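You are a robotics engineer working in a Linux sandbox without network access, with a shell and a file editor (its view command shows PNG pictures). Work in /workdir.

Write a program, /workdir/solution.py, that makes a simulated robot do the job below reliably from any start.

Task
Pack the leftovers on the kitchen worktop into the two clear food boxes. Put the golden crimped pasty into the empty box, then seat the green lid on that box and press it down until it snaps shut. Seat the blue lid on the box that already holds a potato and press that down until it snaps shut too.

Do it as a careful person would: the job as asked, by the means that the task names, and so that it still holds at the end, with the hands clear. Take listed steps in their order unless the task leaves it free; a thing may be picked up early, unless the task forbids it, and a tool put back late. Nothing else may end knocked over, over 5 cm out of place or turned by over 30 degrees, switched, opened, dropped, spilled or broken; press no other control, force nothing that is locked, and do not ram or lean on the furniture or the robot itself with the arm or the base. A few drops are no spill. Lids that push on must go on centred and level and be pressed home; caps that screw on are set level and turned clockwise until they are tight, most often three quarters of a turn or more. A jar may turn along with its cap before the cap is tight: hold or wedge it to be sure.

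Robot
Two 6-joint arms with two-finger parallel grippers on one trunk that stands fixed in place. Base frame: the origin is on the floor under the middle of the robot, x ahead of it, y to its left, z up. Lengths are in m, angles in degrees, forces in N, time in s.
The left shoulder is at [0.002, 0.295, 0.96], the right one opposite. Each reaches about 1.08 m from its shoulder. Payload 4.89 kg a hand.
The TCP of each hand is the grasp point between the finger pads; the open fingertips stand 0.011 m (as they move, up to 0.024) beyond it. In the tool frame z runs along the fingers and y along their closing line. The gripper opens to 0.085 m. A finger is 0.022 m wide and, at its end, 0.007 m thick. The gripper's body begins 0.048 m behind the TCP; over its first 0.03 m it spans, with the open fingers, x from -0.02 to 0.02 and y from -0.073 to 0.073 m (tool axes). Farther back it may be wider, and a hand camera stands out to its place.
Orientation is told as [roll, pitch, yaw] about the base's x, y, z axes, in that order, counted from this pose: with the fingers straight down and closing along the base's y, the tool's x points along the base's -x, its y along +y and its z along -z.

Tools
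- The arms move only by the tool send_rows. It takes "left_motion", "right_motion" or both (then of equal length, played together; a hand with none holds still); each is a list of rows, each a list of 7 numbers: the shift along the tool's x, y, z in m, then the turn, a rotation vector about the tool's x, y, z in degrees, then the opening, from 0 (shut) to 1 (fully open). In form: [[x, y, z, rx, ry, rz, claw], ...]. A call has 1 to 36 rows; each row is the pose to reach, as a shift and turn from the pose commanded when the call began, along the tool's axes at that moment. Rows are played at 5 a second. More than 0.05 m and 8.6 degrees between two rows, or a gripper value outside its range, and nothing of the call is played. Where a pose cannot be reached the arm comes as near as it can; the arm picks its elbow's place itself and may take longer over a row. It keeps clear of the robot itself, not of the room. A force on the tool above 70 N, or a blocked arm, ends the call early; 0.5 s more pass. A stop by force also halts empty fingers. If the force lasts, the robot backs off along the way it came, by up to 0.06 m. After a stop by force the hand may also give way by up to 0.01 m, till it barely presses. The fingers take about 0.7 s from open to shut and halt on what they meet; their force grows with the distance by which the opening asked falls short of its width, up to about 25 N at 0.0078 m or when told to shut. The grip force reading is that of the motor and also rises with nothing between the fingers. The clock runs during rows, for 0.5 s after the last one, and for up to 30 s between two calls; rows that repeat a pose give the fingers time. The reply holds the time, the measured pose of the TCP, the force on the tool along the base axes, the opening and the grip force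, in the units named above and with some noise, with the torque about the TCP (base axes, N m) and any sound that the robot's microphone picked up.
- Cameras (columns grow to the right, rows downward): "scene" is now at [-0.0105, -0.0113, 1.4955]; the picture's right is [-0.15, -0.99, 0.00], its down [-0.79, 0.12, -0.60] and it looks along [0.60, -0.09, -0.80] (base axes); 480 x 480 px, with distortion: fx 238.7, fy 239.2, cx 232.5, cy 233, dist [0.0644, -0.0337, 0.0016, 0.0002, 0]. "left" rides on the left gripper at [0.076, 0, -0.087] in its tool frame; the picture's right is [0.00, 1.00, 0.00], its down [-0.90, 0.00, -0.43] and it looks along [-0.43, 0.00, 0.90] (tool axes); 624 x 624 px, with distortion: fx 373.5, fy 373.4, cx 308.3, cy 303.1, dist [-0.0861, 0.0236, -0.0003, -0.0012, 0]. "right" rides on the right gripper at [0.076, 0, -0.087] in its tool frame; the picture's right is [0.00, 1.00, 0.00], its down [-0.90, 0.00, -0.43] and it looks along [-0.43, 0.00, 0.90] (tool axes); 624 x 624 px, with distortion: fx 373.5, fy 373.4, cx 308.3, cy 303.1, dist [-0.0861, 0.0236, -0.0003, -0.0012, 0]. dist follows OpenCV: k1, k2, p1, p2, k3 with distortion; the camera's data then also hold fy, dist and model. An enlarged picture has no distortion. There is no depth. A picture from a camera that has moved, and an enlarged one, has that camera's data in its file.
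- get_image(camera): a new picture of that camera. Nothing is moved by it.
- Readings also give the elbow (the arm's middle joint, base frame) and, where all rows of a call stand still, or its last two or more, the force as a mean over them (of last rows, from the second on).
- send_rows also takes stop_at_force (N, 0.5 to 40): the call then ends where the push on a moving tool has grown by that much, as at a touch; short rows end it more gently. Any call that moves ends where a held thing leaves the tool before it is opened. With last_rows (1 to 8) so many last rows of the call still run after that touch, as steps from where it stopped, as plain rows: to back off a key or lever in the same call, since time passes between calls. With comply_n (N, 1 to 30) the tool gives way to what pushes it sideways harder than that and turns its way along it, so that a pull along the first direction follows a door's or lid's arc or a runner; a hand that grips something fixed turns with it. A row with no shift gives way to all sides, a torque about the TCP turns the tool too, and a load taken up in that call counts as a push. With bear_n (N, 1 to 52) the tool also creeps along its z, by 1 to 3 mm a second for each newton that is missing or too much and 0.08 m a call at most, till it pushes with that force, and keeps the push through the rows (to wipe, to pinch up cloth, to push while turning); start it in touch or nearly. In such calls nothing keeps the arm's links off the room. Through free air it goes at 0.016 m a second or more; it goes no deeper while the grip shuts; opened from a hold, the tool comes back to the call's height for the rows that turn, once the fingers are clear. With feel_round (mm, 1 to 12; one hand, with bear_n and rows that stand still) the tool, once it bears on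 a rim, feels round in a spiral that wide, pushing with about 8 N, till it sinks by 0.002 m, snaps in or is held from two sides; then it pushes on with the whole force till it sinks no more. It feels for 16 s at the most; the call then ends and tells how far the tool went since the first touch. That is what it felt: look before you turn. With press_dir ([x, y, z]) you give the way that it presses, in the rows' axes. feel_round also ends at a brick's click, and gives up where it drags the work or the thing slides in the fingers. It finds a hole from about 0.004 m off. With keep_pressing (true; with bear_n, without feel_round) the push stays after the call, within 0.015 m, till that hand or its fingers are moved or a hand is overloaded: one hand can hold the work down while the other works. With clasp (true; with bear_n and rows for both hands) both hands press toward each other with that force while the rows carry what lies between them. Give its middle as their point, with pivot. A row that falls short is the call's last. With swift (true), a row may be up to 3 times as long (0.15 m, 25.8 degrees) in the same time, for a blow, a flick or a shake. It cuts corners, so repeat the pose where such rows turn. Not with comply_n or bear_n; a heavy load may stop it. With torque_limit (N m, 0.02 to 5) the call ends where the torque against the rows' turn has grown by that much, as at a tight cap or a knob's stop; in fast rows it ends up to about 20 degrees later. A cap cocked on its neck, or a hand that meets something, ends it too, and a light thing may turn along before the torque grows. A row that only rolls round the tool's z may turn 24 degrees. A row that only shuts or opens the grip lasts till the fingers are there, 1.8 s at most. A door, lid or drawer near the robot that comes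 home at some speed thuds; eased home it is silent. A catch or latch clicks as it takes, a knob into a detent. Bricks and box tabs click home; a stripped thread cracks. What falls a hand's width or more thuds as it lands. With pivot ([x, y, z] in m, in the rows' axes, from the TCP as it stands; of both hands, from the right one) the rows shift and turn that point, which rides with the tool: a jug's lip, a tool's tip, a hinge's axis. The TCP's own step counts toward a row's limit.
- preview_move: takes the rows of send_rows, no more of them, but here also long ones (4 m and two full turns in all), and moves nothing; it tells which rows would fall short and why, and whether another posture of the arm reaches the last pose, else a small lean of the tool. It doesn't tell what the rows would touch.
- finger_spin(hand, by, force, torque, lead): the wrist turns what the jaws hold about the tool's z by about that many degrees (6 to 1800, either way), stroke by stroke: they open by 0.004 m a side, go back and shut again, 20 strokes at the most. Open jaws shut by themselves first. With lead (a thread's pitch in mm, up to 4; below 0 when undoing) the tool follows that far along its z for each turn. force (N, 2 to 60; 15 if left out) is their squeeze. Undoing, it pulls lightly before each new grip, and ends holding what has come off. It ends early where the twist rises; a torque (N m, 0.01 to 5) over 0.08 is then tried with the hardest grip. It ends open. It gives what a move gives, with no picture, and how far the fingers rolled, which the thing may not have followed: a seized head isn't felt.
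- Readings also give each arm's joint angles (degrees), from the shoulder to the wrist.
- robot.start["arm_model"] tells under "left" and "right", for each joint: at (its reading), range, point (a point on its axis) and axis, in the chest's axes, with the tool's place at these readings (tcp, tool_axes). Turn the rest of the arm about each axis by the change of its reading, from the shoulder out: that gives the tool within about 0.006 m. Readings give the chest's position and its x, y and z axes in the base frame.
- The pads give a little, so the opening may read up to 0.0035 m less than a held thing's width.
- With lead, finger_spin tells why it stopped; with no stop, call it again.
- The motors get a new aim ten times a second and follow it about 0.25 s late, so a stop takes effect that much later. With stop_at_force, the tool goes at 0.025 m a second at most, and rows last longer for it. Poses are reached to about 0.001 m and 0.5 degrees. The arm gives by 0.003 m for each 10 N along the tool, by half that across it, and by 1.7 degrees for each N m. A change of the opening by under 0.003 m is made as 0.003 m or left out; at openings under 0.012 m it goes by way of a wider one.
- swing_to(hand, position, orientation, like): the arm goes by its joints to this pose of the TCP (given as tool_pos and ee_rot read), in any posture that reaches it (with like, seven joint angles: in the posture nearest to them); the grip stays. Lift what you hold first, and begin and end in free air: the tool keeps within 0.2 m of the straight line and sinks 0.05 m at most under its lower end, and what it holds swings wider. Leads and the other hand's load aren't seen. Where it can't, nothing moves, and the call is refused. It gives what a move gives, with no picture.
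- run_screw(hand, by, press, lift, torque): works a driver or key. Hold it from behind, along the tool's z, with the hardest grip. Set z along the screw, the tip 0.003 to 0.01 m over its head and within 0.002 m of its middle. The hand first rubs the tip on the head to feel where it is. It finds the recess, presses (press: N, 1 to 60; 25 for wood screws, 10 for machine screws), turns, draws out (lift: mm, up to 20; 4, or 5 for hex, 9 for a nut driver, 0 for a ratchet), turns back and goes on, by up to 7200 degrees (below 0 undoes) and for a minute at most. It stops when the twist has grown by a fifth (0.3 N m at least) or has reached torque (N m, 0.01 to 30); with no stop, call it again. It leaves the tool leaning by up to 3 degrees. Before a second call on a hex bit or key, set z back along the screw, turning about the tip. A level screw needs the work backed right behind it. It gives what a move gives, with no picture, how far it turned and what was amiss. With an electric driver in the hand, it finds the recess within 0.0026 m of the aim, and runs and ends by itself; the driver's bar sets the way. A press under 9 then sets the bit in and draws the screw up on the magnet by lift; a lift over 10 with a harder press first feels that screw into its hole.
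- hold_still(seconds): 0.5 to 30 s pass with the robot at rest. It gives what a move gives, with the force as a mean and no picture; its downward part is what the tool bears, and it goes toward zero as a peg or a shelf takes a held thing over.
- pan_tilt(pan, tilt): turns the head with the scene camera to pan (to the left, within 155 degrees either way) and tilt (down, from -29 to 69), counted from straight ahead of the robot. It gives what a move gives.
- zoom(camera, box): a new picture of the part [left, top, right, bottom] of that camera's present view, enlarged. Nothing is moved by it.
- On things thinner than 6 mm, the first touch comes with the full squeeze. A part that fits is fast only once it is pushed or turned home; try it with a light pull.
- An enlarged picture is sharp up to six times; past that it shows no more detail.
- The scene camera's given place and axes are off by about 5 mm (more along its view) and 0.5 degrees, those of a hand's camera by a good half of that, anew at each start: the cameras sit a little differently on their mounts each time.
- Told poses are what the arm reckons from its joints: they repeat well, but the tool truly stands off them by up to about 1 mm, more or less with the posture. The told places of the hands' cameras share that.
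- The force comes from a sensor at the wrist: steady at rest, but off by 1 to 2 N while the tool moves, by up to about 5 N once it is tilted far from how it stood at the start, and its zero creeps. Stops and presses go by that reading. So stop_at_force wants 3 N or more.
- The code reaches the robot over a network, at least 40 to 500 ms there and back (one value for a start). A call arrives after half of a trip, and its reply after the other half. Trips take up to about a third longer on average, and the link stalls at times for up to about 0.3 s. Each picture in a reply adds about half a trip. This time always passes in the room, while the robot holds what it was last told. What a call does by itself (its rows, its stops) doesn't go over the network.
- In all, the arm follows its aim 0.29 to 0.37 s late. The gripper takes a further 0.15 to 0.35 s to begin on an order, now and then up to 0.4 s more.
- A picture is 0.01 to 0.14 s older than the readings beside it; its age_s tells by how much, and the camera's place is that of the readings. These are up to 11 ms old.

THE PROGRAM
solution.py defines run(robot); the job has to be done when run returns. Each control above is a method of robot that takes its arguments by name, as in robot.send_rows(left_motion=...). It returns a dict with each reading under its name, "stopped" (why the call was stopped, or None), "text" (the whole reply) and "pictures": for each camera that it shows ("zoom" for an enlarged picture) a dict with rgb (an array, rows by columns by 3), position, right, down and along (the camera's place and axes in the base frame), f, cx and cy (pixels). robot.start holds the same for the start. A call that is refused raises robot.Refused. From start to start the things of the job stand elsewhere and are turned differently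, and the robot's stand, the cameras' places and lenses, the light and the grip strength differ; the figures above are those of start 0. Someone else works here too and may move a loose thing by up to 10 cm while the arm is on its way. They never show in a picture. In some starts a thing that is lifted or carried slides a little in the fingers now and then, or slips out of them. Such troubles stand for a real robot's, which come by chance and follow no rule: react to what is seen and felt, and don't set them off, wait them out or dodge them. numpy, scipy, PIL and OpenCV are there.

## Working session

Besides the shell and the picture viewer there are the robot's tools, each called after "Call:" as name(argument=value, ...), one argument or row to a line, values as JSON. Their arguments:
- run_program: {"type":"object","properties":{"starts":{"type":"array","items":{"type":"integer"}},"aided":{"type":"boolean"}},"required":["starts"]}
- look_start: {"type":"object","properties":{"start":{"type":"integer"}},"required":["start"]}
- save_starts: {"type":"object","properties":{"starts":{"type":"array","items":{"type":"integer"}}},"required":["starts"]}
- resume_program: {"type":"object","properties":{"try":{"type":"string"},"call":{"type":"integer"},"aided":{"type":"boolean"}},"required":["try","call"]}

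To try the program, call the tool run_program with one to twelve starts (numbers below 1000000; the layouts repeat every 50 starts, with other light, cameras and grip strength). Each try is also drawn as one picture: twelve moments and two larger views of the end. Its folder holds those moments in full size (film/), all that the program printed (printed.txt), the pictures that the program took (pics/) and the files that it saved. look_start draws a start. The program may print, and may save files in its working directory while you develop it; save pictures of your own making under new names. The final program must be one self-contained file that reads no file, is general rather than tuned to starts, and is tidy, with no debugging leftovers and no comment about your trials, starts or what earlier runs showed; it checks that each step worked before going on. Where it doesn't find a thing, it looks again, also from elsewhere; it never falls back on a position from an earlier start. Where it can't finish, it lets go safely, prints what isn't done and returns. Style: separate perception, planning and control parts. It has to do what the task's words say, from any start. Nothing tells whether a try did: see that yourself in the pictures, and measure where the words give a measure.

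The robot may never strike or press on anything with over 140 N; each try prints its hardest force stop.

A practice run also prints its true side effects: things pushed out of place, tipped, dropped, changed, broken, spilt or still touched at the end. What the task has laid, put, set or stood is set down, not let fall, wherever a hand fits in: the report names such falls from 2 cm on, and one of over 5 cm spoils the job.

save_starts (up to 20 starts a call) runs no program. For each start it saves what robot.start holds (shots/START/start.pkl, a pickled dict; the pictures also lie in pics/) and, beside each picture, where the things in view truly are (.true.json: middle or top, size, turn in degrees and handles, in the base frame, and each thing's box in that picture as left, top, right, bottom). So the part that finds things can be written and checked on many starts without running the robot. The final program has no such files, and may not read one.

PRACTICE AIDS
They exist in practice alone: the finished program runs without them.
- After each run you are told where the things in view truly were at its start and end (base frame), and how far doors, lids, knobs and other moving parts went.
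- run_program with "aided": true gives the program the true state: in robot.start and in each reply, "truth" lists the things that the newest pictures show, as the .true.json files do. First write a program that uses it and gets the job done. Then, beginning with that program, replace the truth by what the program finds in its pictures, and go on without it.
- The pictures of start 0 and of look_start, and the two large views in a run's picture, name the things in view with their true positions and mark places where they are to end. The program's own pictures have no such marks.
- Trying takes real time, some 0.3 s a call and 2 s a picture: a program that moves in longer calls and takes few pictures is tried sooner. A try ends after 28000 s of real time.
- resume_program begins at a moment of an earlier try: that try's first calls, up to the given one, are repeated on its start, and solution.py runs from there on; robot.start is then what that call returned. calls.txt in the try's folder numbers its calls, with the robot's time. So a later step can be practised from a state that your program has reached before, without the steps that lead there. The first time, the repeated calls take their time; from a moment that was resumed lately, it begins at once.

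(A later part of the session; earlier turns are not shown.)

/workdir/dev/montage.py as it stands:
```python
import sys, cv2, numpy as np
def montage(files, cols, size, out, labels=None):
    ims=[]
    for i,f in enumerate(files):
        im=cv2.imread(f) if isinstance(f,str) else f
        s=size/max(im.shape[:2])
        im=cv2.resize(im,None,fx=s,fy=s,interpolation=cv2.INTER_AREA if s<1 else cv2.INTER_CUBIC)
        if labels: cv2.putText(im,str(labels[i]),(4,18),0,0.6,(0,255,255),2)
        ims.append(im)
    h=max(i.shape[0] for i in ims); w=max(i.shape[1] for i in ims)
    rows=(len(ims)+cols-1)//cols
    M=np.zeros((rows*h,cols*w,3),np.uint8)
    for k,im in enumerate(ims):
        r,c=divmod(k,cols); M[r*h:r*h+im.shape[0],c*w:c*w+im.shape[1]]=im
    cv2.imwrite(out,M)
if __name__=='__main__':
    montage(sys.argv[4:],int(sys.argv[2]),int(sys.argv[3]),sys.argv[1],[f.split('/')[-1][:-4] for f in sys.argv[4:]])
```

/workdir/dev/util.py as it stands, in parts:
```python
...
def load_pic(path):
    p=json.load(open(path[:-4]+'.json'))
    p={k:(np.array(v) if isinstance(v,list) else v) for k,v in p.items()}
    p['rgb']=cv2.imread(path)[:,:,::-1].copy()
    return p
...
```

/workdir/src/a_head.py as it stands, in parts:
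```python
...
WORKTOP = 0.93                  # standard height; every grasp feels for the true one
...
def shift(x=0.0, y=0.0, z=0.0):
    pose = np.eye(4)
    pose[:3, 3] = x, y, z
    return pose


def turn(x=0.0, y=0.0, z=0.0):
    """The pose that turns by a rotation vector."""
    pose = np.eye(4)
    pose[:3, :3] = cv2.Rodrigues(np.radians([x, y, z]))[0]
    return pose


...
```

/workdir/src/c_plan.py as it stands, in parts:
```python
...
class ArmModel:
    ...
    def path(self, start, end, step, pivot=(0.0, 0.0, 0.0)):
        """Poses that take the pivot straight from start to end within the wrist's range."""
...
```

Call:
run_program(
  starts=[3,4,7,13,15,21,26,30,58,111],
  aided=true,
)

```text
start 3: the program ran to its end; ended at 71 s after 34 calls; force stops 0; side effects: none; picture: runs/019_start3/film.png
truly, at the start (base frame, m): pasty middle [0.887, 0.083, 0.947], turned 47.0 degrees; food box middle [0.697, -0.105, 0.96], turned -28.0 degrees; food box middle [0.521, 0.19, 0.96], turned -87.0 degrees; lid middle [0.526, -0.15, 0.948], turned -87.0 degrees; saucepan lid middle [0.731, -0.34, 1.045], turned -147.0 degrees; baking potato middle [0.521, 0.19, 0.959], turned -87.0 degrees; saucepan middle [0.661, -0.384, 0.979], turned -147.0 degrees; lid middle [0.523, 0.36, 0.948], turned -87.0 degrees
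truly, at the end (base frame, m): pasty middle [0.887, 0.083, 0.947], turned 47.0 degrees; food box middle [0.697, -0.105, 0.96], turned -28.0 degrees; food box middle [0.521, 0.19, 0.96], turned -87.0 degrees
truly, parts that move: top north units drawer slides from 0 (shut) to 475 (open) mm: 0 at the start, 0 to 0 on the way, 0 at the end; dial turns from 0 (shut) to 355 (open) degrees: 0 at the start, 0 to 0 on the way, 0 at the end; second north units drawer slides from 0 (shut) to 475 (open) mm: 0 at the start, 0 to 0 on the way, 0 at the end; pressure cooker stop button slides from 0 (shut) to 3 (open) mm: -0 at the start, -0 to -0 on the way, -0 at the end; pressure cooker lid catch slides from 0 (shut) to 20 (open) mm: 0 at the start, 0 to 0 on the way, 0 at the end; pressure cooker start button slides from 0 (shut) to 3 (open) mm: -0 at the start, -0 to -0 on the way, -0 at the end

start 4: the program ran to its end; ended at 72 s after 34 calls; force stops 0; side effects: none; picture: runs/019_start4/film.png
truly, at the start (base frame, m): pasty middle [0.919, -0.053, 0.947], turned 17.0 degrees; food box middle [0.734, 0.015, 0.96], turned 162.0 degrees; food box middle [0.502, 0.104, 0.96], turned -93.0 degrees; lid middle [0.475, -0.235, 0.948], turned -93.0 degrees; baking potato middle [0.502, 0.104, 0.959], turned -93.0 degrees; saucepan lid middle [0.662, -0.444, 1.045], turned -153.0 degrees; lid middle [0.521, 0.273, 0.948], turned -93.0 degrees; saucepan middle [0.588, -0.481, 0.979], turned -153.0 degrees
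truly, at the end (base frame, m): pasty middle [0.919, -0.053, 0.947], turned 17.0 degrees; food box middle [0.667, 0.055, 0.96], turned 162.0 degrees; food box middle [0.502, 0.104, 0.96], turned -93.0 degrees; third cooker-side wall cupboard cupboard door middle [0.728, -0.265, 1.678], turned to 0.0 degrees (shut 0.0, open 94.0)
truly, parts that move: third cooker-side wall cupboard cupboard door turns from 0 (shut) to 94 (open) degrees: 0 at the start, 0 to 0 on the way, 0 at the end; top north units drawer slides from 0 (shut) to 475 (open) mm: 0 at the start, 0 to 0 on the way, 0 at the end; dial turns from 0 (shut) to 355 (open) degrees: 0 at the start, 0 to 0 on the way, 0 at the end; second north units drawer slides from 0 (shut) to 475 (open) mm: 0 at the start, 0 to 0 on the way, 0 at the end; pressure cooker stop button slides from 0 (shut) to 3 (open) mm: -0 at the start, -0 to -0 on the way, -0 at the end; pressure cooker lid catch slides from 0 (shut) to 20 (open) mm: 0 at the start, 0 to 0 on the way, 0 at the end; pressure cooker start button slides from 0 (shut) to 3 (open) mm: -0 at the start, -0 to -0 on the way, -0 at the end

start 7: the program ran to its end; ended at 62 s after 34 calls; force stops 0; side effects: none; picture: runs/019_start7/film.png
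truly, at the start (base frame, m): pasty middle [0.629, 0.164, 0.947], turned -34.0 degrees; food box middle [0.667, -0.043, 0.96], turned 6.0 degrees; food box middle [0.441, 0.135, 0.96], turned -90.0 degrees; lid middle [0.451, 0.305, 0.948], turned -90.0 degrees; baking potato middle [0.441, 0.135, 0.959], turned -90.0 degrees; baking potato middle [0.631, 0.355, 0.954], turned -90.0 degrees; lid middle [0.43, -0.205, 0.948], turned -90.0 degrees; pressure cooker lid catch middle [0.627, 0.615, 1.181], slid to 0.0 (shut 0.0, open 0.02); dial middle [0.811, 0.304, 0.978], turned to 0.0 degrees (shut 0.0, open 355.0); kitchen timer middle [0.811, 0.304, 0.947], turned -90.0 degrees; pressure cooker stop button middle [0.652, 0.599, 0.995], slid to -0.0 (shut 0.0, open 0.003); top north units drawer middle [0.603, 0.131, 0.805], slid to 0.0 (shut 0.0, open 0.475)
truly, at the end (base frame, m): pasty middle [0.629, 0.164, 0.947], turned -34.0 degrees; food box middle [0.667, -0.043, 0.96], turned 6.0 degrees; food box middle [0.441, 0.135, 0.96], turned -90.0 degrees; third cooker-side wall cupboard cupboard door middle [0.684, -0.222, 1.678], turned to 0.0 degrees (shut 0.0, open 94.0); second cooker-side wall cupboard cupboard door middle [0.685, 0.124, 1.678], turned to 0.0 degrees (shut 0.0, open 94.0)
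truly, parts that move: pressure cooker lid catch slides from 0 (shut) to 20 (open) mm: 0 at the start, 0 to 0 on the way, 0 at the end; dial turns from 0 (shut) to 355 (open) degrees: 0 at the start, 0 to 0 on the way, 0 at the end; pressure cooker stop button slides from 0 (shut) to 3 (open) mm: -0 at the start, -0 to -0 on the way, -0 at the end; top north units drawer slides from 0 (shut) to 475 (open) mm: 0 at the start, 0 to 0 on the way, 0 at the end; second cooker-side wall cupboard cupboard door turns from 0 (shut) to 94 (open) degrees: 0 at the start, 0 to 0 on the way, 0 at the end; third cooker-side wall cupboard cupboard door turns from 0 (shut) to 94 (open) degrees: 0 at the start, 0 to 0 on the way, 0 at the end; second north units drawer slides from 0 (shut) to 475 (open) mm: 0 at the start, 0 to 0 on the way, 0 at the end; pressure cooker start button slides from 0 (shut) to 3 (open) mm: -0 at the start, -0 to -0 on the way, -0 at the end

start 13: the program ran to its end; ended at 83 s after 34 calls; force stops 0; side effects: none; picture: runs/019_start13/film.png
truly, at the start (base frame, m): pasty middle [1.017, -0.273, 0.947], turned -102.0 degrees; food box middle [0.874, -0.082, 0.96], turned -132.0 degrees; food box middle [0.943, 0.098, 0.96], turned -132.0 degrees; cooker front left knob middle [0.263, -0.543, 0.857], turned to 180.0 degrees (shut 180.0, open 0.0); cooker back left knob middle [0.194, -0.62, 0.857], turned to 180.0 degrees (shut 180.0, open 0.0)
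truly, at the end (base frame, m): pasty middle [1.017, -0.273, 0.947], turned -102.0 degrees; food box middle [0.902, -0.164, 0.96], turned -132.0 degrees; food box middle [0.943, 0.098, 0.96], turned -132.0 degrees
truly, parts that move: cooker front left knob turns from 180 (shut) to 0 (open) degrees: 180 at the start, 180 to 180 on the way, 180 at the end; cooker back left knob turns from 180 (shut) to 0 (open) degrees: 180 at the start, 180 to 180 on the way, 180 at the end; top north units drawer slides from 0 (shut) to 475 (open) mm: 0 at the start, 0 to 0 on the way, 0 at the end; dial turns from 0 (shut) to 355 (open) degrees: 0 at the start, 0 to 0 on the way, 0 at the end; pressure cooker stop button slides from 0 (shut) to 3 (open) mm: -0 at the start, -0 to -0 on the way, -0 at the end; pressure cooker lid catch slides from 0 (shut) to 20 (open) mm: 0 at the start, 0 to 0 on the way, 0 at the end

start 15: the program ran to its end; ended at 63 s after 34 calls; force stops 0; side effects: none; picture: runs/019_start15/film.png
truly, at the start (base frame, m): pasty middle [0.88, 0.008, 0.947], turned 76.0 degrees; food box middle [0.754, -0.238, 0.96], turned -31.0 degrees; food box middle [0.509, 0.041, 0.96], turned -96.0 degrees; lid middle [0.465, -0.296, 0.948], turned -96.0 degrees; saucepan lid middle [0.642, -0.513, 1.045], turned -156.0 degrees; baking potato middle [0.509, 0.041, 0.959], turned -96.0 degrees; lid middle [0.536, 0.209, 0.948], turned -96.0 degrees; saucepan middle [0.566, -0.547, 0.979], turned -156.0 degrees
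truly, at the end (base frame, m): pasty middle [0.88, 0.008, 0.947], turned 76.0 degrees; food box middle [0.754, -0.238, 0.96], turned -31.0 degrees; food box middle [0.509, 0.041, 0.96], turned -96.0 degrees; third cooker-side wall cupboard cupboard door middle [0.716, -0.338, 1.678], turned to 0.0 degrees (shut 0.0, open 94.0)
truly, parts that move: third cooker-side wall cupboard cupboard door turns from 0 (shut) to 94 (open) degrees: 0 at the start, 0 to 0 on the way, 0 at the end; top north units drawer slides from 0 (shut) to 475 (open) mm: 0 at the start, 0 to 0 on the way, 0 at the end; dial turns from 0 (shut) to 355 (open) degrees: 0 at the start, 0 to 0 on the way, 0 at the end; second north units drawer slides from 0 (shut) to 475 (open) mm: 0 at the start, 0 to 0 on the way, 0 at the end; pressure cooker stop button slides from 0 (shut) to 3 (open) mm: -0 at the start, -0 to -0 on the way, -0 at the end; pressure cooker lid catch slides from 0 (shut) to 20 (open) mm: 0 at the start, 0 to 0 on the way, 0 at the end; pressure cooker start button slides from 0 (shut) to 3 (open) mm: -0 at the start, -0 to -0 on the way, -0 at the end

start 21: the program ran to its end; ended at 75 s after 34 calls; force stops 0; side effects: none; picture: runs/019_start21/film.png
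truly, at the start (base frame, m): pasty middle [0.883, 0.036, 0.947], turned -75.0 degrees; food box middle [0.656, 0.198, 0.96], turned -32.0 degrees; food box middle [0.466, 0.159, 0.96], turned -85.0 degrees; lid middle [0.46, 0.329, 0.948], turned -85.0 degrees; pressure cooker lid catch middle [0.607, 0.654, 1.181], slid to 0.0 (shut 0.0, open 0.02); baking potato middle [0.466, 0.159, 0.959], turned -85.0 degrees; saucepan lid middle [0.7, -0.361, 1.045], turned -145.0 degrees; baking potato middle [0.635, 0.395, 0.954], turned -85.0 degrees; saucepan middle [0.631, -0.408, 0.979], turned -145.0 degrees; cooker front left knob middle [0.472, -0.775, 0.857], turned to 180.0 degrees (shut 180.0, open 0.0); pressure cooker stop button middle [0.634, 0.64, 0.995], slid to -0.0 (shut 0.0, open 0.003)
truly, at the end (base frame, m): pasty middle [0.883, 0.036, 0.947], turned -75.0 degrees; food box middle [0.656, 0.198, 0.96], turned -32.0 degrees; food box middle [0.466, 0.159, 0.96], turned -85.0 degrees; second cooker-side wall cupboard cupboard door middle [0.709, 0.17, 1.678], turned to 0.0 degrees (shut 0.0, open 94.0); third cooker-side wall cupboard cupboard door middle [0.74, -0.175, 1.678], turned to 0.0 degrees (shut 0.0, open 94.0)
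truly, parts that move: pressure cooker lid catch slides from 0 (shut) to 20 (open) mm: 0 at the start, 0 to 0 on the way, 0 at the end; cooker front left knob turns from 180 (shut) to 0 (open) degrees: 180 at the start, 180 to 180 on the way, 180 at the end; pressure cooker stop button slides from 0 (shut) to 3 (open) mm: -0 at the start, -0 to -0 on the way, -0 at the end; second cooker-side wall cupboard cupboard door turns from 0 (shut) to 94 (open) degrees: 0 at the start, 0 to 0 on the way, 0 at the end; third cooker-side wall cupboard cupboard door turns from 0 (shut) to 94 (open) degrees: 0 at the start, 0 to 0 on the way, 0 at the end; top north units drawer slides from 0 (shut) to 475 (open) mm: 0 at the start, 0 to 0 on the way, 0 at the end; dial turns from 0 (shut) to 355 (open) degrees: 0 at the start, 0 to 0 on the way, 0 at the end; second north units drawer slides from 0 (shut) to 475 (open) mm: 0 at the start, 0 to 0 on the way, 0 at the end

start 26: the program ran to its end; ended at 66 s after 34 calls; force stops 0; side effects: none; picture: runs/019_start26/film.png
truly, at the start (base frame, m): pasty middle [0.775, -0.211, 0.947], turned 176.0 degrees; food box middle [0.653, -0.05, 0.96], turned -41.0 degrees; food box middle [0.49, 0.063, 0.96], turned -94.0 degrees; baking potato middle [0.49, 0.063, 0.959], turned -94.0 degrees; lid middle [0.511, 0.232, 0.948], turned -94.0 degrees; lid middle [0.456, -0.276, 0.948], turned -94.0 degrees
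truly, at the end (base frame, m): pasty middle [0.775, -0.211, 0.947], turned 176.0 degrees; food box middle [0.606, -0.103, 0.96], turned -40.0 degrees; food box middle [0.49, 0.063, 0.96], turned -94.0 degrees; third cooker-side wall cupboard cupboard door middle [0.708, -0.31, 1.678], turned to 0.0 degrees (shut 0.0, open 94.0)
truly, parts that move: third cooker-side wall cupboard cupboard door turns from 0 (shut) to 94 (open) degrees: 0 at the start, 0 to 0 on the way, 0 at the end; top north units drawer slides from 0 (shut) to 475 (open) mm: 0 at the start, 0 to 0 on the way, 0 at the end; dial turns from 0 (shut) to 355 (open) degrees: 0 at the start, 0 to 0 on the way, 0 at the end; second north units drawer slides from 0 (shut) to 475 (open) mm: 0 at the start, 0 to 0 on the way, 0 at the end; pressure cooker stop button slides from 0 (shut) to 3 (open) mm: -0 at the start, -0 to -0 on the way, -0 at the end; pressure cooker lid catch slides from 0 (shut) to 20 (open) mm: 0 at the start, 0 to 0 on the way, 0 at the end; pressure cooker start button slides from 0 (shut) to 3 (open) mm: -0 at the start, -0 to -0 on the way, -0 at the end

start 30: the program ran to its end; ended at 69 s after 34 calls; force stops 0; side effects: none; picture: runs/019_start30/film.png
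truly, at the start (base frame, m): pasty middle [0.953, 0.174, 0.947], turned -125.0 degrees; food box middle [0.705, -0.112, 0.96], turned 158.0 degrees; food box middle [0.515, 0.171, 0.96], turned -88.0 degrees; baking potato middle [0.515, 0.171, 0.959], turned -88.0 degrees; lid middle [0.518, -0.169, 0.948], turned -88.0 degrees; lid middle [0.519, 0.342, 0.948], turned -88.0 degrees; saucepan lid middle [0.723, -0.359, 1.045], turned -148.0 degrees; saucepan middle [0.653, -0.404, 0.979], turned -148.0 degrees; baking potato middle [0.696, 0.399, 0.954], turned -88.0 degrees
truly, at the end (base frame, m): pasty middle [0.953, 0.174, 0.947], turned -125.0 degrees; food box middle [0.705, -0.112, 0.96], turned 158.0 degrees; food box middle [0.515, 0.171, 0.96], turned -88.0 degrees
truly, parts that move: top north units drawer slides from 0 (shut) to 475 (open) mm: 0 at the start, 0 to 0 on the way, 0 at the end; dial turns from 0 (shut) to 355 (open) degrees: 0 at the start, 0 to 0 on the way, 0 at the end; second north units drawer slides from 0 (shut) to 475 (open) mm: 0 at the start, 0 to 0 on the way, 0 at the end; pressure cooker stop button slides from 0 (shut) to 3 (open) mm: -0 at the start, -0 to -0 on the way, -0 at the end; pressure cooker lid catch slides from 0 (shut) to 20 (open) mm: 0 at the start, 0 to 0 on the way, 0 at the end; pressure cooker start button slides from 0 (shut) to 3 (open) mm: -0 at the start, -0 to -0 on the way, -0 at the end; pressure cooker lid claw slides from 0 (shut) to 20 (open) mm: 0 at the start, 0 to 0 on the way, 0 at the end

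start 58: the program ran to its end; ended at 63 s after 34 calls; force stops 0; side effects: none; picture: runs/019_start58/film.png
truly, at the start (base frame, m): pasty middle [0.889, -0.242, 0.947], turned -114.0 degrees; food box middle [0.712, -0.218, 0.96], turned -7.0 degrees; food box middle [0.496, 0.035, 0.96], turned -96.0 degrees; lid middle [0.452, -0.302, 0.948], turned -96.0 degrees; baking potato middle [0.496, 0.035, 0.959], turned -96.0 degrees; saucepan lid middle [0.628, -0.519, 1.045], turned -156.0 degrees; lid middle [0.522, 0.203, 0.948], turned -96.0 degrees; saucepan middle [0.553, -0.553, 0.979], turned -156.0 degrees
truly, at the end (base frame, m): pasty middle [0.889, -0.242, 0.947], turned -114.0 degrees; food box middle [0.712, -0.218, 0.96], turned -7.0 degrees; food box middle [0.496, 0.035, 0.96], turned -96.0 degrees; third cooker-side wall cupboard cupboard door middle [0.703, -0.344, 1.678], turned to 0.0 degrees (shut 0.0, open 94.0)
truly, parts that move: third cooker-side wall cupboard cupboard door turns from 0 (shut) to 94 (open) degrees: 0 at the start, 0 to 0 on the way, 0 at the end; top north units drawer slides from 0 (shut) to 475 (open) mm: 0 at the start, 0 to 0 on the way, 0 at the end; dial turns from 0 (shut) to 355 (open) degrees: 0 at the start, 0 to 0 on the way, 0 at the end; second north units drawer slides from 0 (shut) to 475 (open) mm: 0 at the start, 0 to 0 on the way, 0 at the end; pressure cooker stop button slides from 0 (shut) to 3 (open) mm: -0 at the start, -0 to -0 on the way, -0 at the end; pressure cooker lid catch slides from 0 (shut) to 20 (open) mm: 0 at the start, 0 to 0 on the way, 0 at the end; pressure cooker start button slides from 0 (shut) to 3 (open) mm: -0 at the start, -0 to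 -0 on the way, -0 at the end

start 111: the program ran to its end; ended at 61 s after 34 calls; force stops 0; side effects: none; picture: runs/019_start111/film.png
truly, at the start (base frame, m): pasty middle [0.665, 0.068, 0.947], turned -64.0 degrees; food box middle [0.7, -0.143, 0.96], turned 175.0 degrees; food box middle [0.493, 0.14, 0.96], turned -92.0 degrees; lid middle [0.472, -0.2, 0.948], turned -92.0 degrees; saucepan lid middle [0.662, -0.405, 1.045], turned -152.0 degrees; saucepan middle [0.588, -0.444, 0.979], turned -152.0 degrees; baking potato middle [0.493, 0.14, 0.959], turned -92.0 degrees; lid middle [0.509, 0.309, 0.948], turned -92.0 degrees
truly, at the end (base frame, m): pasty middle [0.665, 0.068, 0.947], turned -64.0 degrees; food box middle [0.7, -0.143, 0.96], turned 175.0 degrees; food box middle [0.493, 0.14, 0.96], turned -92.0 degrees; third cooker-side wall cupboard cupboard door middle [0.725, -0.225, 1.678], turned to 0.0 degrees (shut 0.0, open 94.0); second cooker-side wall cupboard cupboard door middle [0.736, 0.12, 1.678], turned to 0.0 degrees (shut 0.0, open 94.0)
truly, parts that move: second cooker-side wall cupboard cupboard door turns from 0 (shut) to 94 (open) degrees: 0 at the start, 0 to 0 on the way, 0 at the end; third cooker-side wall cupboard cupboard door turns from 0 (shut) to 94 (open) degrees: 0 at the start, 0 to 0 on the way, 0 at the end; top north units drawer slides from 0 (shut) to 475 (open) mm: 0 at the start, 0 to 0 on the way, 0 at the end; dial turns from 0 (shut) to 355 (open) degrees: 0 at the start, 0 to 0 on the way, 0 at the end; second north units drawer slides from 0 (shut) to 475 (open) mm: 0 at the start, 0 to 0 on the way, 0 at the end; pressure cooker stop button slides from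 0 (shut) to 3 (open) mm: -0 at the start, -0 to -0 on the way, -0 at the end; pressure cooker lid catch slides from 0 (shut) to 20 (open) mm: 0 at the start, 0 to 0 on the way, 0 at the end; pressure cooker start button slides from 0 (shut) to 3 (open) mm: -0 at the start, -0 to -0 on the way, -0 at the end
```

```bash
cd /workdir && python3 dev/montage.py view/m.png 4 480 $(for s in 3 13 21 30 58 111; do ls runs/019_start$s/pics/00[67]_zoom.png; done); python3 dev/montage.py view/m2.png 4 480 $(for s in 3 4 7 13 15 26 58 111; do ls runs/019_start$s/pics/005_scene.png; done)
```

```text
(no output)
```

View /workdir/view/m.png

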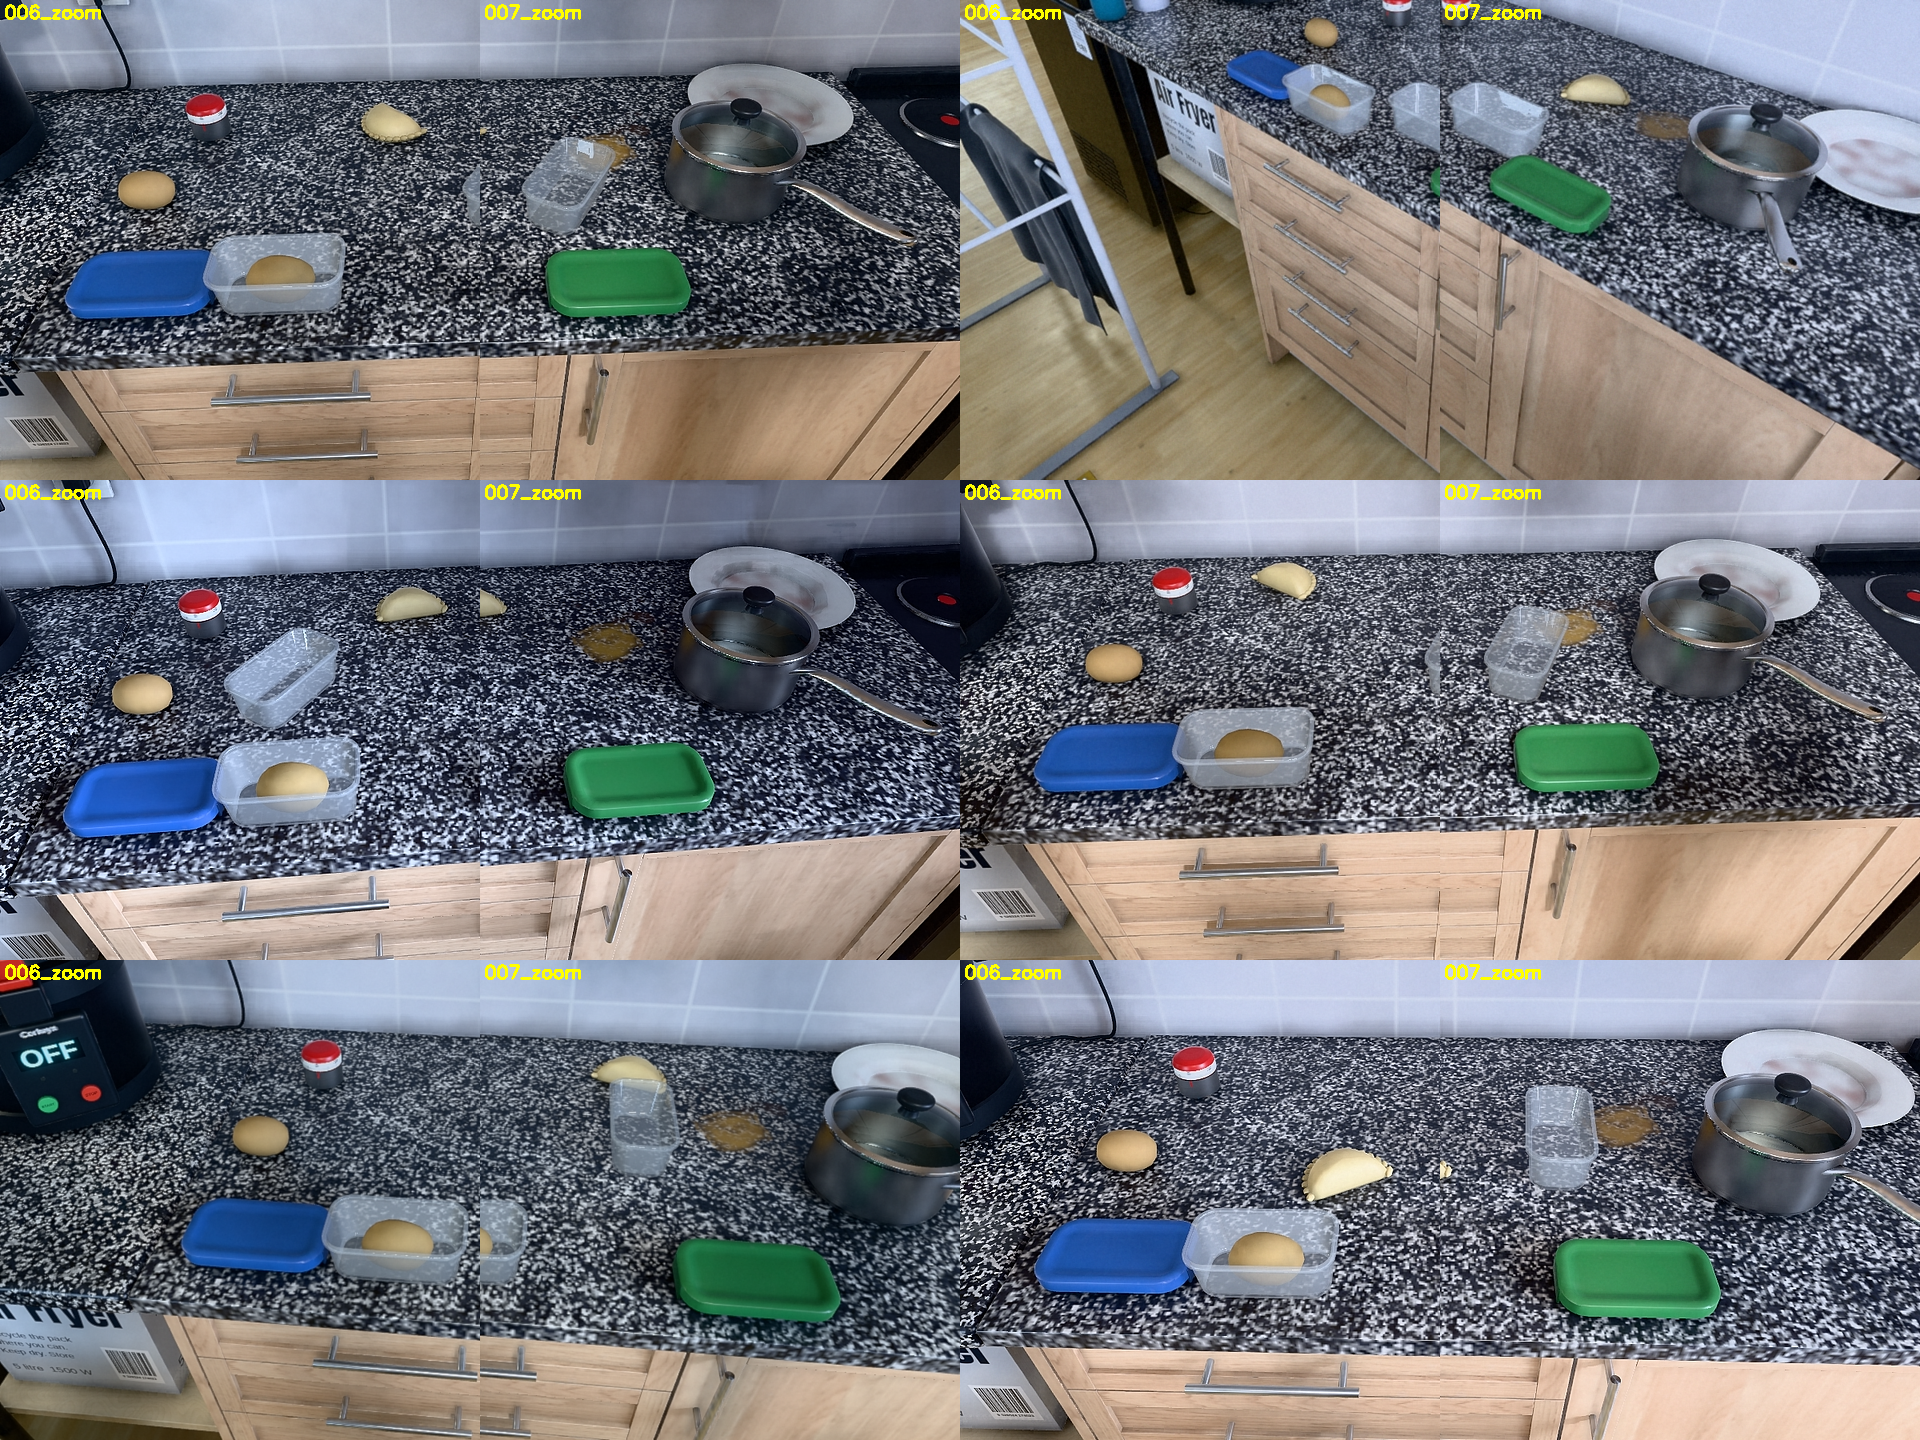

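View /workdir/view/m2.png

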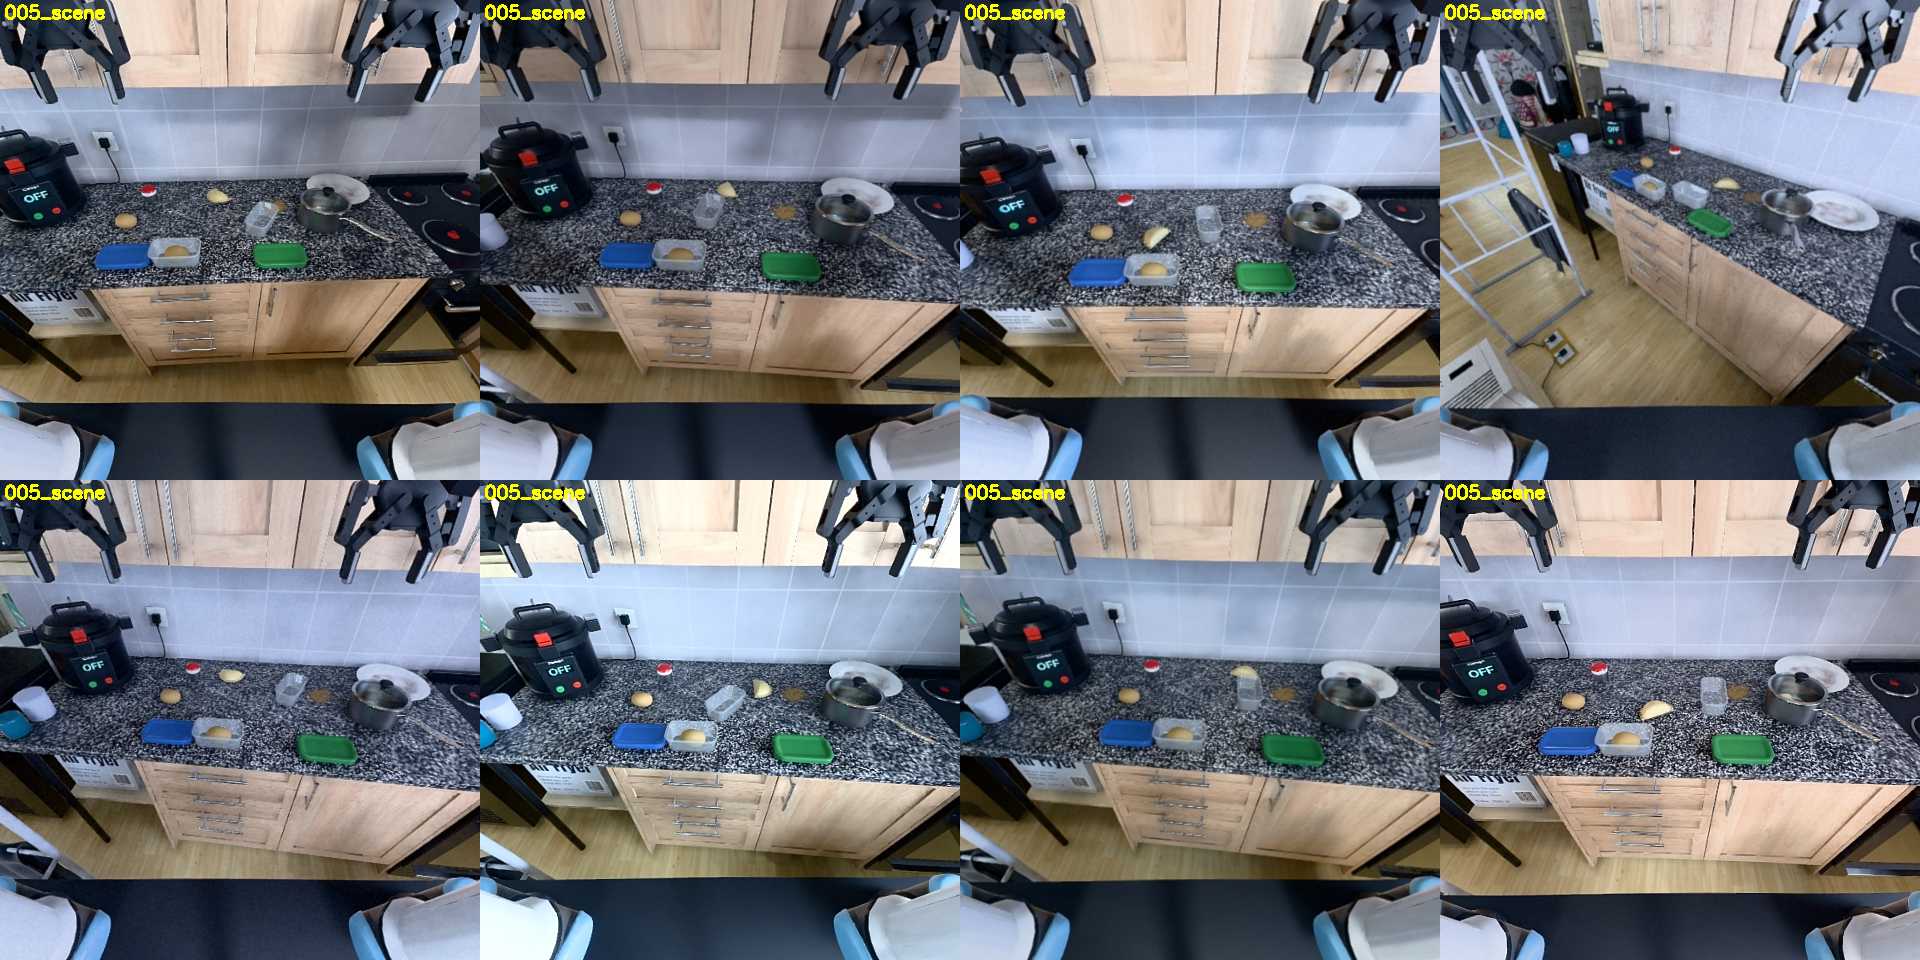

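```bash
cd /workdir && cat > src/b1_view.py <<'E'
# ======================================================================================
# Perception
# ======================================================================================

class View:
    """A picture together with the camera that took it."""

    def __init__(self, rgb, pose, focal, centre, distortion=(0.0,) * 5):
        self.rgb, self.pose = rgb, pose
        self.matrix = np.array([[focal[0], 0, centre[0]], [0, focal[1], centre[1]], [0, 0, 1.0]])
        self.distortion = np.array(distortion, float)

    @classmethod
    def of(cls, picture, correction=np.eye(4)):
        pose = shift(*picture["position"])
        axes = np.transpose([picture["right"], picture["down"], picture["along"]])
        pose[:3, :3] = Rotation.from_matrix(axes).as_matrix()
        return cls(np.asarray(picture["rgb"], np.uint8), pose @ correction,
                   (picture["f"], picture.get("fy", picture["f"])),
                   (picture["cx"], picture["cy"]), picture.get("dist", (0.0,) * 5))

    def project(self, points):
        local = (np.asarray(points) - self.pose[:3, 3]) @ self.pose[:3, :3]
        x, y = np.moveaxis(local[..., :2] / np.maximum(local[..., 2:], 0.005), -1, 0)
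        k1, k2, p1, p2, k3 = self.distortion
        r2 = np.minimum(x * x + y * y, 2.0)
        radial = 1 + r2 * (k1 + r2 * (k2 + r2 * k3)) + 2 * (p1 * y + p2 * x)
        bent = np.stack([x * radial + p2 * r2, y * radial + p1 * r2], -1)
        return bent * self.matrix.diagonal()[:2] + self.matrix[:2, 2]

    def on_plane(self, pixels, height, correction=np.eye(4)):
        """Where the rays through the pixels meet a level plane."""
        pixels = np.asarray(pixels, float).reshape(-1, 1, 2)
        flat = cv2.undistortPoints(pixels, self.matrix, self.distortion).reshape(-1, 2)
        pose = self.pose @ correction
        rays = np.c_[flat, np.ones(len(flat))] @ pose[:3, :3].T
        return pose[:3, 3] + rays * ((height - pose[2, 3]) / rays[:, 2:])


def sample(image, pixels, outside=np.nan):
    return cv2.remap(image, np.asarray(pixels, np.float32), None, cv2.INTER_LINEAR,
                     borderValue=(outside,) * 3)


def mount_correction(views):
    """How a hand camera really sits: the worktop's speckles must agree between its views."""
    sift, matcher = cv2.SIFT_create(2500), cv2.BFMatcher(crossCheck=True)
    features = [sift.detectAndCompute(view.rgb, None) for view in views]
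    pairs = []
    for (one, (keys, codes)), (other, (other_keys, other_codes)) in combinations(
            zip(views, features), 2):
        pixels = np.array([(keys[match.queryIdx].pt, other_keys[match.trainIdx].pt)
                           for match in matcher.match(codes, other_codes)])
        misfit = one.on_plane(pixels[:, 0], WORKTOP) - other.on_plane(pixels[:, 1], WORKTOP)
        pixels = pixels[np.linalg.norm(misfit, axis=1) < 0.02]
        if len(pixels):
            pairs.append((one, other, pixels))

    def correction(values):
        return shift(*values[:3] / 1000) @ turn(*values[3:])

    def residuals(values):
        mount = correction(values)
        misfits = [(one.on_plane(pixels[:, 0], WORKTOP, mount)
                    - other.on_plane(pixels[:, 1], WORKTOP, mount))[:, :2].ravel() * 1000
                   for one, other, pixels in pairs]
        return np.concatenate([*misfits, values * np.repeat([0.05, 0.5], 3)])

    fit = least_squares(residuals, np.zeros(6), loss="soft_l1", f_scale=0.3)
    DEBUG.update(n=[len(p[2]) for p in pairs], res=np.median(abs(fit.fun)), x=fit.x)
    return correction(fit.x)

DEBUG={}
E
cat > dev/load.py <<'E'
import sys,json,glob,os,pickle
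import numpy as np, cv2
sys.path.insert(0,'/workdir/dev')
from util import load_pic
from montage import montage
np.set_printoptions(precision=2,suppress=True,linewidth=160)
for f in sorted(glob.glob('/workdir/src/[a-c]*.py')): exec(compile(open(f).read(),f,'exec'))
def true_pose(t):
    z={'pasty':t['centre'][2]-0.0175,'food box':0.93,'lid':t['centre'][2]+0.0085}[t['name']]
    return shift(t['centre'][0],t['centre'][1],z)@turn(z=t['yaw'])
def run_pics(d):
    M=json.load(open(d+'/meta.json')); F=[f for f in sorted(glob.glob(d+'/pics/*.png')) if not os.path.basename(f).startswith('000')]
    assert len(M)==len(F),(d,len(M),len(F))
    for m,f in zip(M,F): m['file']=f
    return M
E
cat > dev/t1.py <<'E'
from load import *
import time
C={}
for d in sorted(glob.glob('runs/019_*'))+['runs/018_start19']:
    M=run_pics(d)
    for side in ('left','right'):
        V=[View.of(load_pic(m['file'])) for m in M if m['tag']=='calib' and m['cam']==side]
        t=time.time(); C[d,side]=mount_correction(V); print(d[5:],side,DEBUG,round(time.time()-t,1))
pickle.dump(C,open('dev/calib.pkl','wb'))
print(M[7]['truth'])
E
python3 dev/t1.py
```

```text
019_start111 left {'n': [729, 880, 566, 1030, 662, 933], 'res': np.float64(0.09952991363847835), 'x': array([-1.26, -0.79,  3.85, -0.09, -0.15,  0.01])} 0.7
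019_start111 right {'n': [896, 917, 608, 1076, 860, 743], 'res': np.float64(0.10811871023231473), 'x': array([-1.63, -1.68,  0.01, -0.1 , -0.24,  0.14])} 0.8
019_start13 left {'n': [628, 862, 574, 781, 582, 823], 'res': np.float64(0.137567609555609), 'x': array([-0.24,  0.73,  1.6 , -0.51,  0.16,  0.05])} 0.6
019_start13 right {'n': [557, 547, 312, 998, 698, 738], 'res': np.float64(0.09888449134821259), 'x': array([ 1.63, -4.2 , -1.58, -0.05, -0.22,  0.51])} 0.7
019_start15 left {'n': [896, 1081, 744, 1150, 852, 1045], 'res': np.float64(0.11607701163206252), 'x': array([-2.1 ,  0.01,  4.92, -0.07,  0.09, -0.05])} 0.9
019_start15 right {'n': [973, 1151, 876, 1291, 997, 1083], 'res': np.float64(0.11742317052724008), 'x': array([ 1.85, -2.54,  0.83,  0.21,  0.16, -0.02])} 0.9
019_start21 left {'n': [1053, 1227, 921, 1280, 1017, 1063], 'res': np.float64(0.11367043195564808), 'x': array([ 0.26, -1.12,  1.87,  0.01, -0.07,  0.08])} 0.9
019_start21 right {'n': [1067, 1182, 937, 1249, 1096, 1065], 'res': np.float64(0.12183826102471484), 'x': array([-1.53,  1.18, -0.52,  0.11,  0.36, -0.44])} 0.8
019_start26 left {'n': [568, 644, 296, 930, 525, 644], 'res': np.float64(0.1301656297402337), 'x': array([-2.5 , -0.47,  3.69,  0.27, -0.23,  0.38])} 0.7
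019_start26 right {'n': [707, 530, 363, 836, 628, 802], 'res': np.float64(0.11977807726329393), 'x': array([ 0.14, -0.9 , -2.27, -0.2 ,  0.14, -0.08])} 0.7
019_start3 left {'n': [942, 1015, 729, 1182, 854, 1076], 'res': np.float64(0.1465087791483466), 'x': array([-1.03, -2.12,  1.96, -0.23, -0.22, -0.  ])} 0.8
019_start3 right {'n': [956, 1079, 837, 1117, 1007, 1039], 'res': np.float64(0.15642346244627153), 'x': array([-1.98, -2.33,  0.25, -0.06, -0.  , -0.1 ])} 1.0
019_start30 left {'n': [893, 1022, 773, 1071, 894, 1096], 'res': np.float64(0.12914542962383369), 'x': array([-1.18,  3.87, -1.51,  0.09, -0.29,  0.21])} 0.8
019_start30 right {'n': [940, 1092, 793, 1074, 922, 1022], 'res': np.float64(0.08139520100045039), 'x': array([-1.79,  0.56, -2.27, -0.09,  0.06,  0.24])} 0.8
019_start4 left {'n': [741, 1038, 575, 1042, 781, 797], 'res': np.float64(0.11620138369555777), 'x': array([ 2.04,  2.06,  0.32, -0.13, -0.21,  0.22])} 0.8
019_start4 right {'n': [725, 702, 551, 956, 810, 827], 'res': np.float64(0.1149212657877638), 'x': array([ 0.48, -2.27, -4.16, -0.25, -0.11, -0.26])} 0.7
019_start58 left {'n': [1002, 1018, 707, 1209, 884, 966], 'res': np.float64(0.10384723088628645), 'x': array([ 3.12,  3.2 ,  5.13, -0.13, -0.06,  0.01])} 0.8
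019_start58 right {'n': [1056, 963, 844, 1165, 1038, 1118], 'res': np.float64(0.09761559606083492), 'x': array([ 1.84, -0.85,  3.29,  0.05, -0.22,  0.07])} 0.8
019_start7 left {'n': [765, 1039, 607, 1032, 595, 870], 'res': np.float64(0.12487959440200813), 'x': array([-3.79,  0.59, -3.67,  0.19,  0.2 ,  0.39])} 0.8
019_start7 right {'n': [767, 859, 545, 950, 772, 769], 'res': np.float64(0.09283129692936112), 'x': array([-1.79, -0.69,  2.53, -0.27, -0.18, -0.02])} 0.8
018_start19 left {'n': [649, 671, 400, 820, 530, 809], 'res': np.float64(0.10607356863578943), 'x': array([ 1.27, -0.1 ,  3.24,  0.33, -0.05,  0.07])} 0.7
018_start19 right {'n': [586, 658, 423, 771, 791, 621], 'res': np.float64(0.15295459954850488), 'x': array([ 4.27, -1.56,  1.41,  0.11, -0.15,  0.35])} 0.8
[{'name': 'pasty', 'centre': [0.679, -0.009, 0.947], 'size': [0.119, 0.071, 0.035], 'yaw': 80.0, 'tilt': 0, 'foot_top_z': [0.93, 0.965]}, {'name': 'food box', 'centre': [0.567, -0.071, 0.96], 'size': [0.162, 0.09, 0.061], 'yaw': -91.0, 'tilt': 0, 'foot_top_z': [0.93, 0.991]}, {'name': 'food box', 'centre': [0.501, 0.14, 0.96], 'size': [0.162, 0.09, 0.061], 'yaw': -91.0, 'tilt': 0, 'foot_top_z': [0.93, 0.991]}, {'name': 'lid', 'centre': [0.487, -0.2, 0.948], 'size': [0.17, 0.098, 0.017], 'yaw': -91.0, 'tilt': 0, 'foot_top_z': [0.94, 0.957]}]
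```

```bash
cd /workdir && cat > dev/t2.py <<'E'
from load import *
fs=[];lab=[]
for d in sorted(glob.glob('runs/019_*')):
    for m in run_pics(d):
        if m['tag']=='box': fs.append(m['file']); lab.append(d[14:]+m['cam'])
montage(fs,5,390,'view/m.png',lab)
E
python3 dev/t2.py
```

```text
(no output)
```

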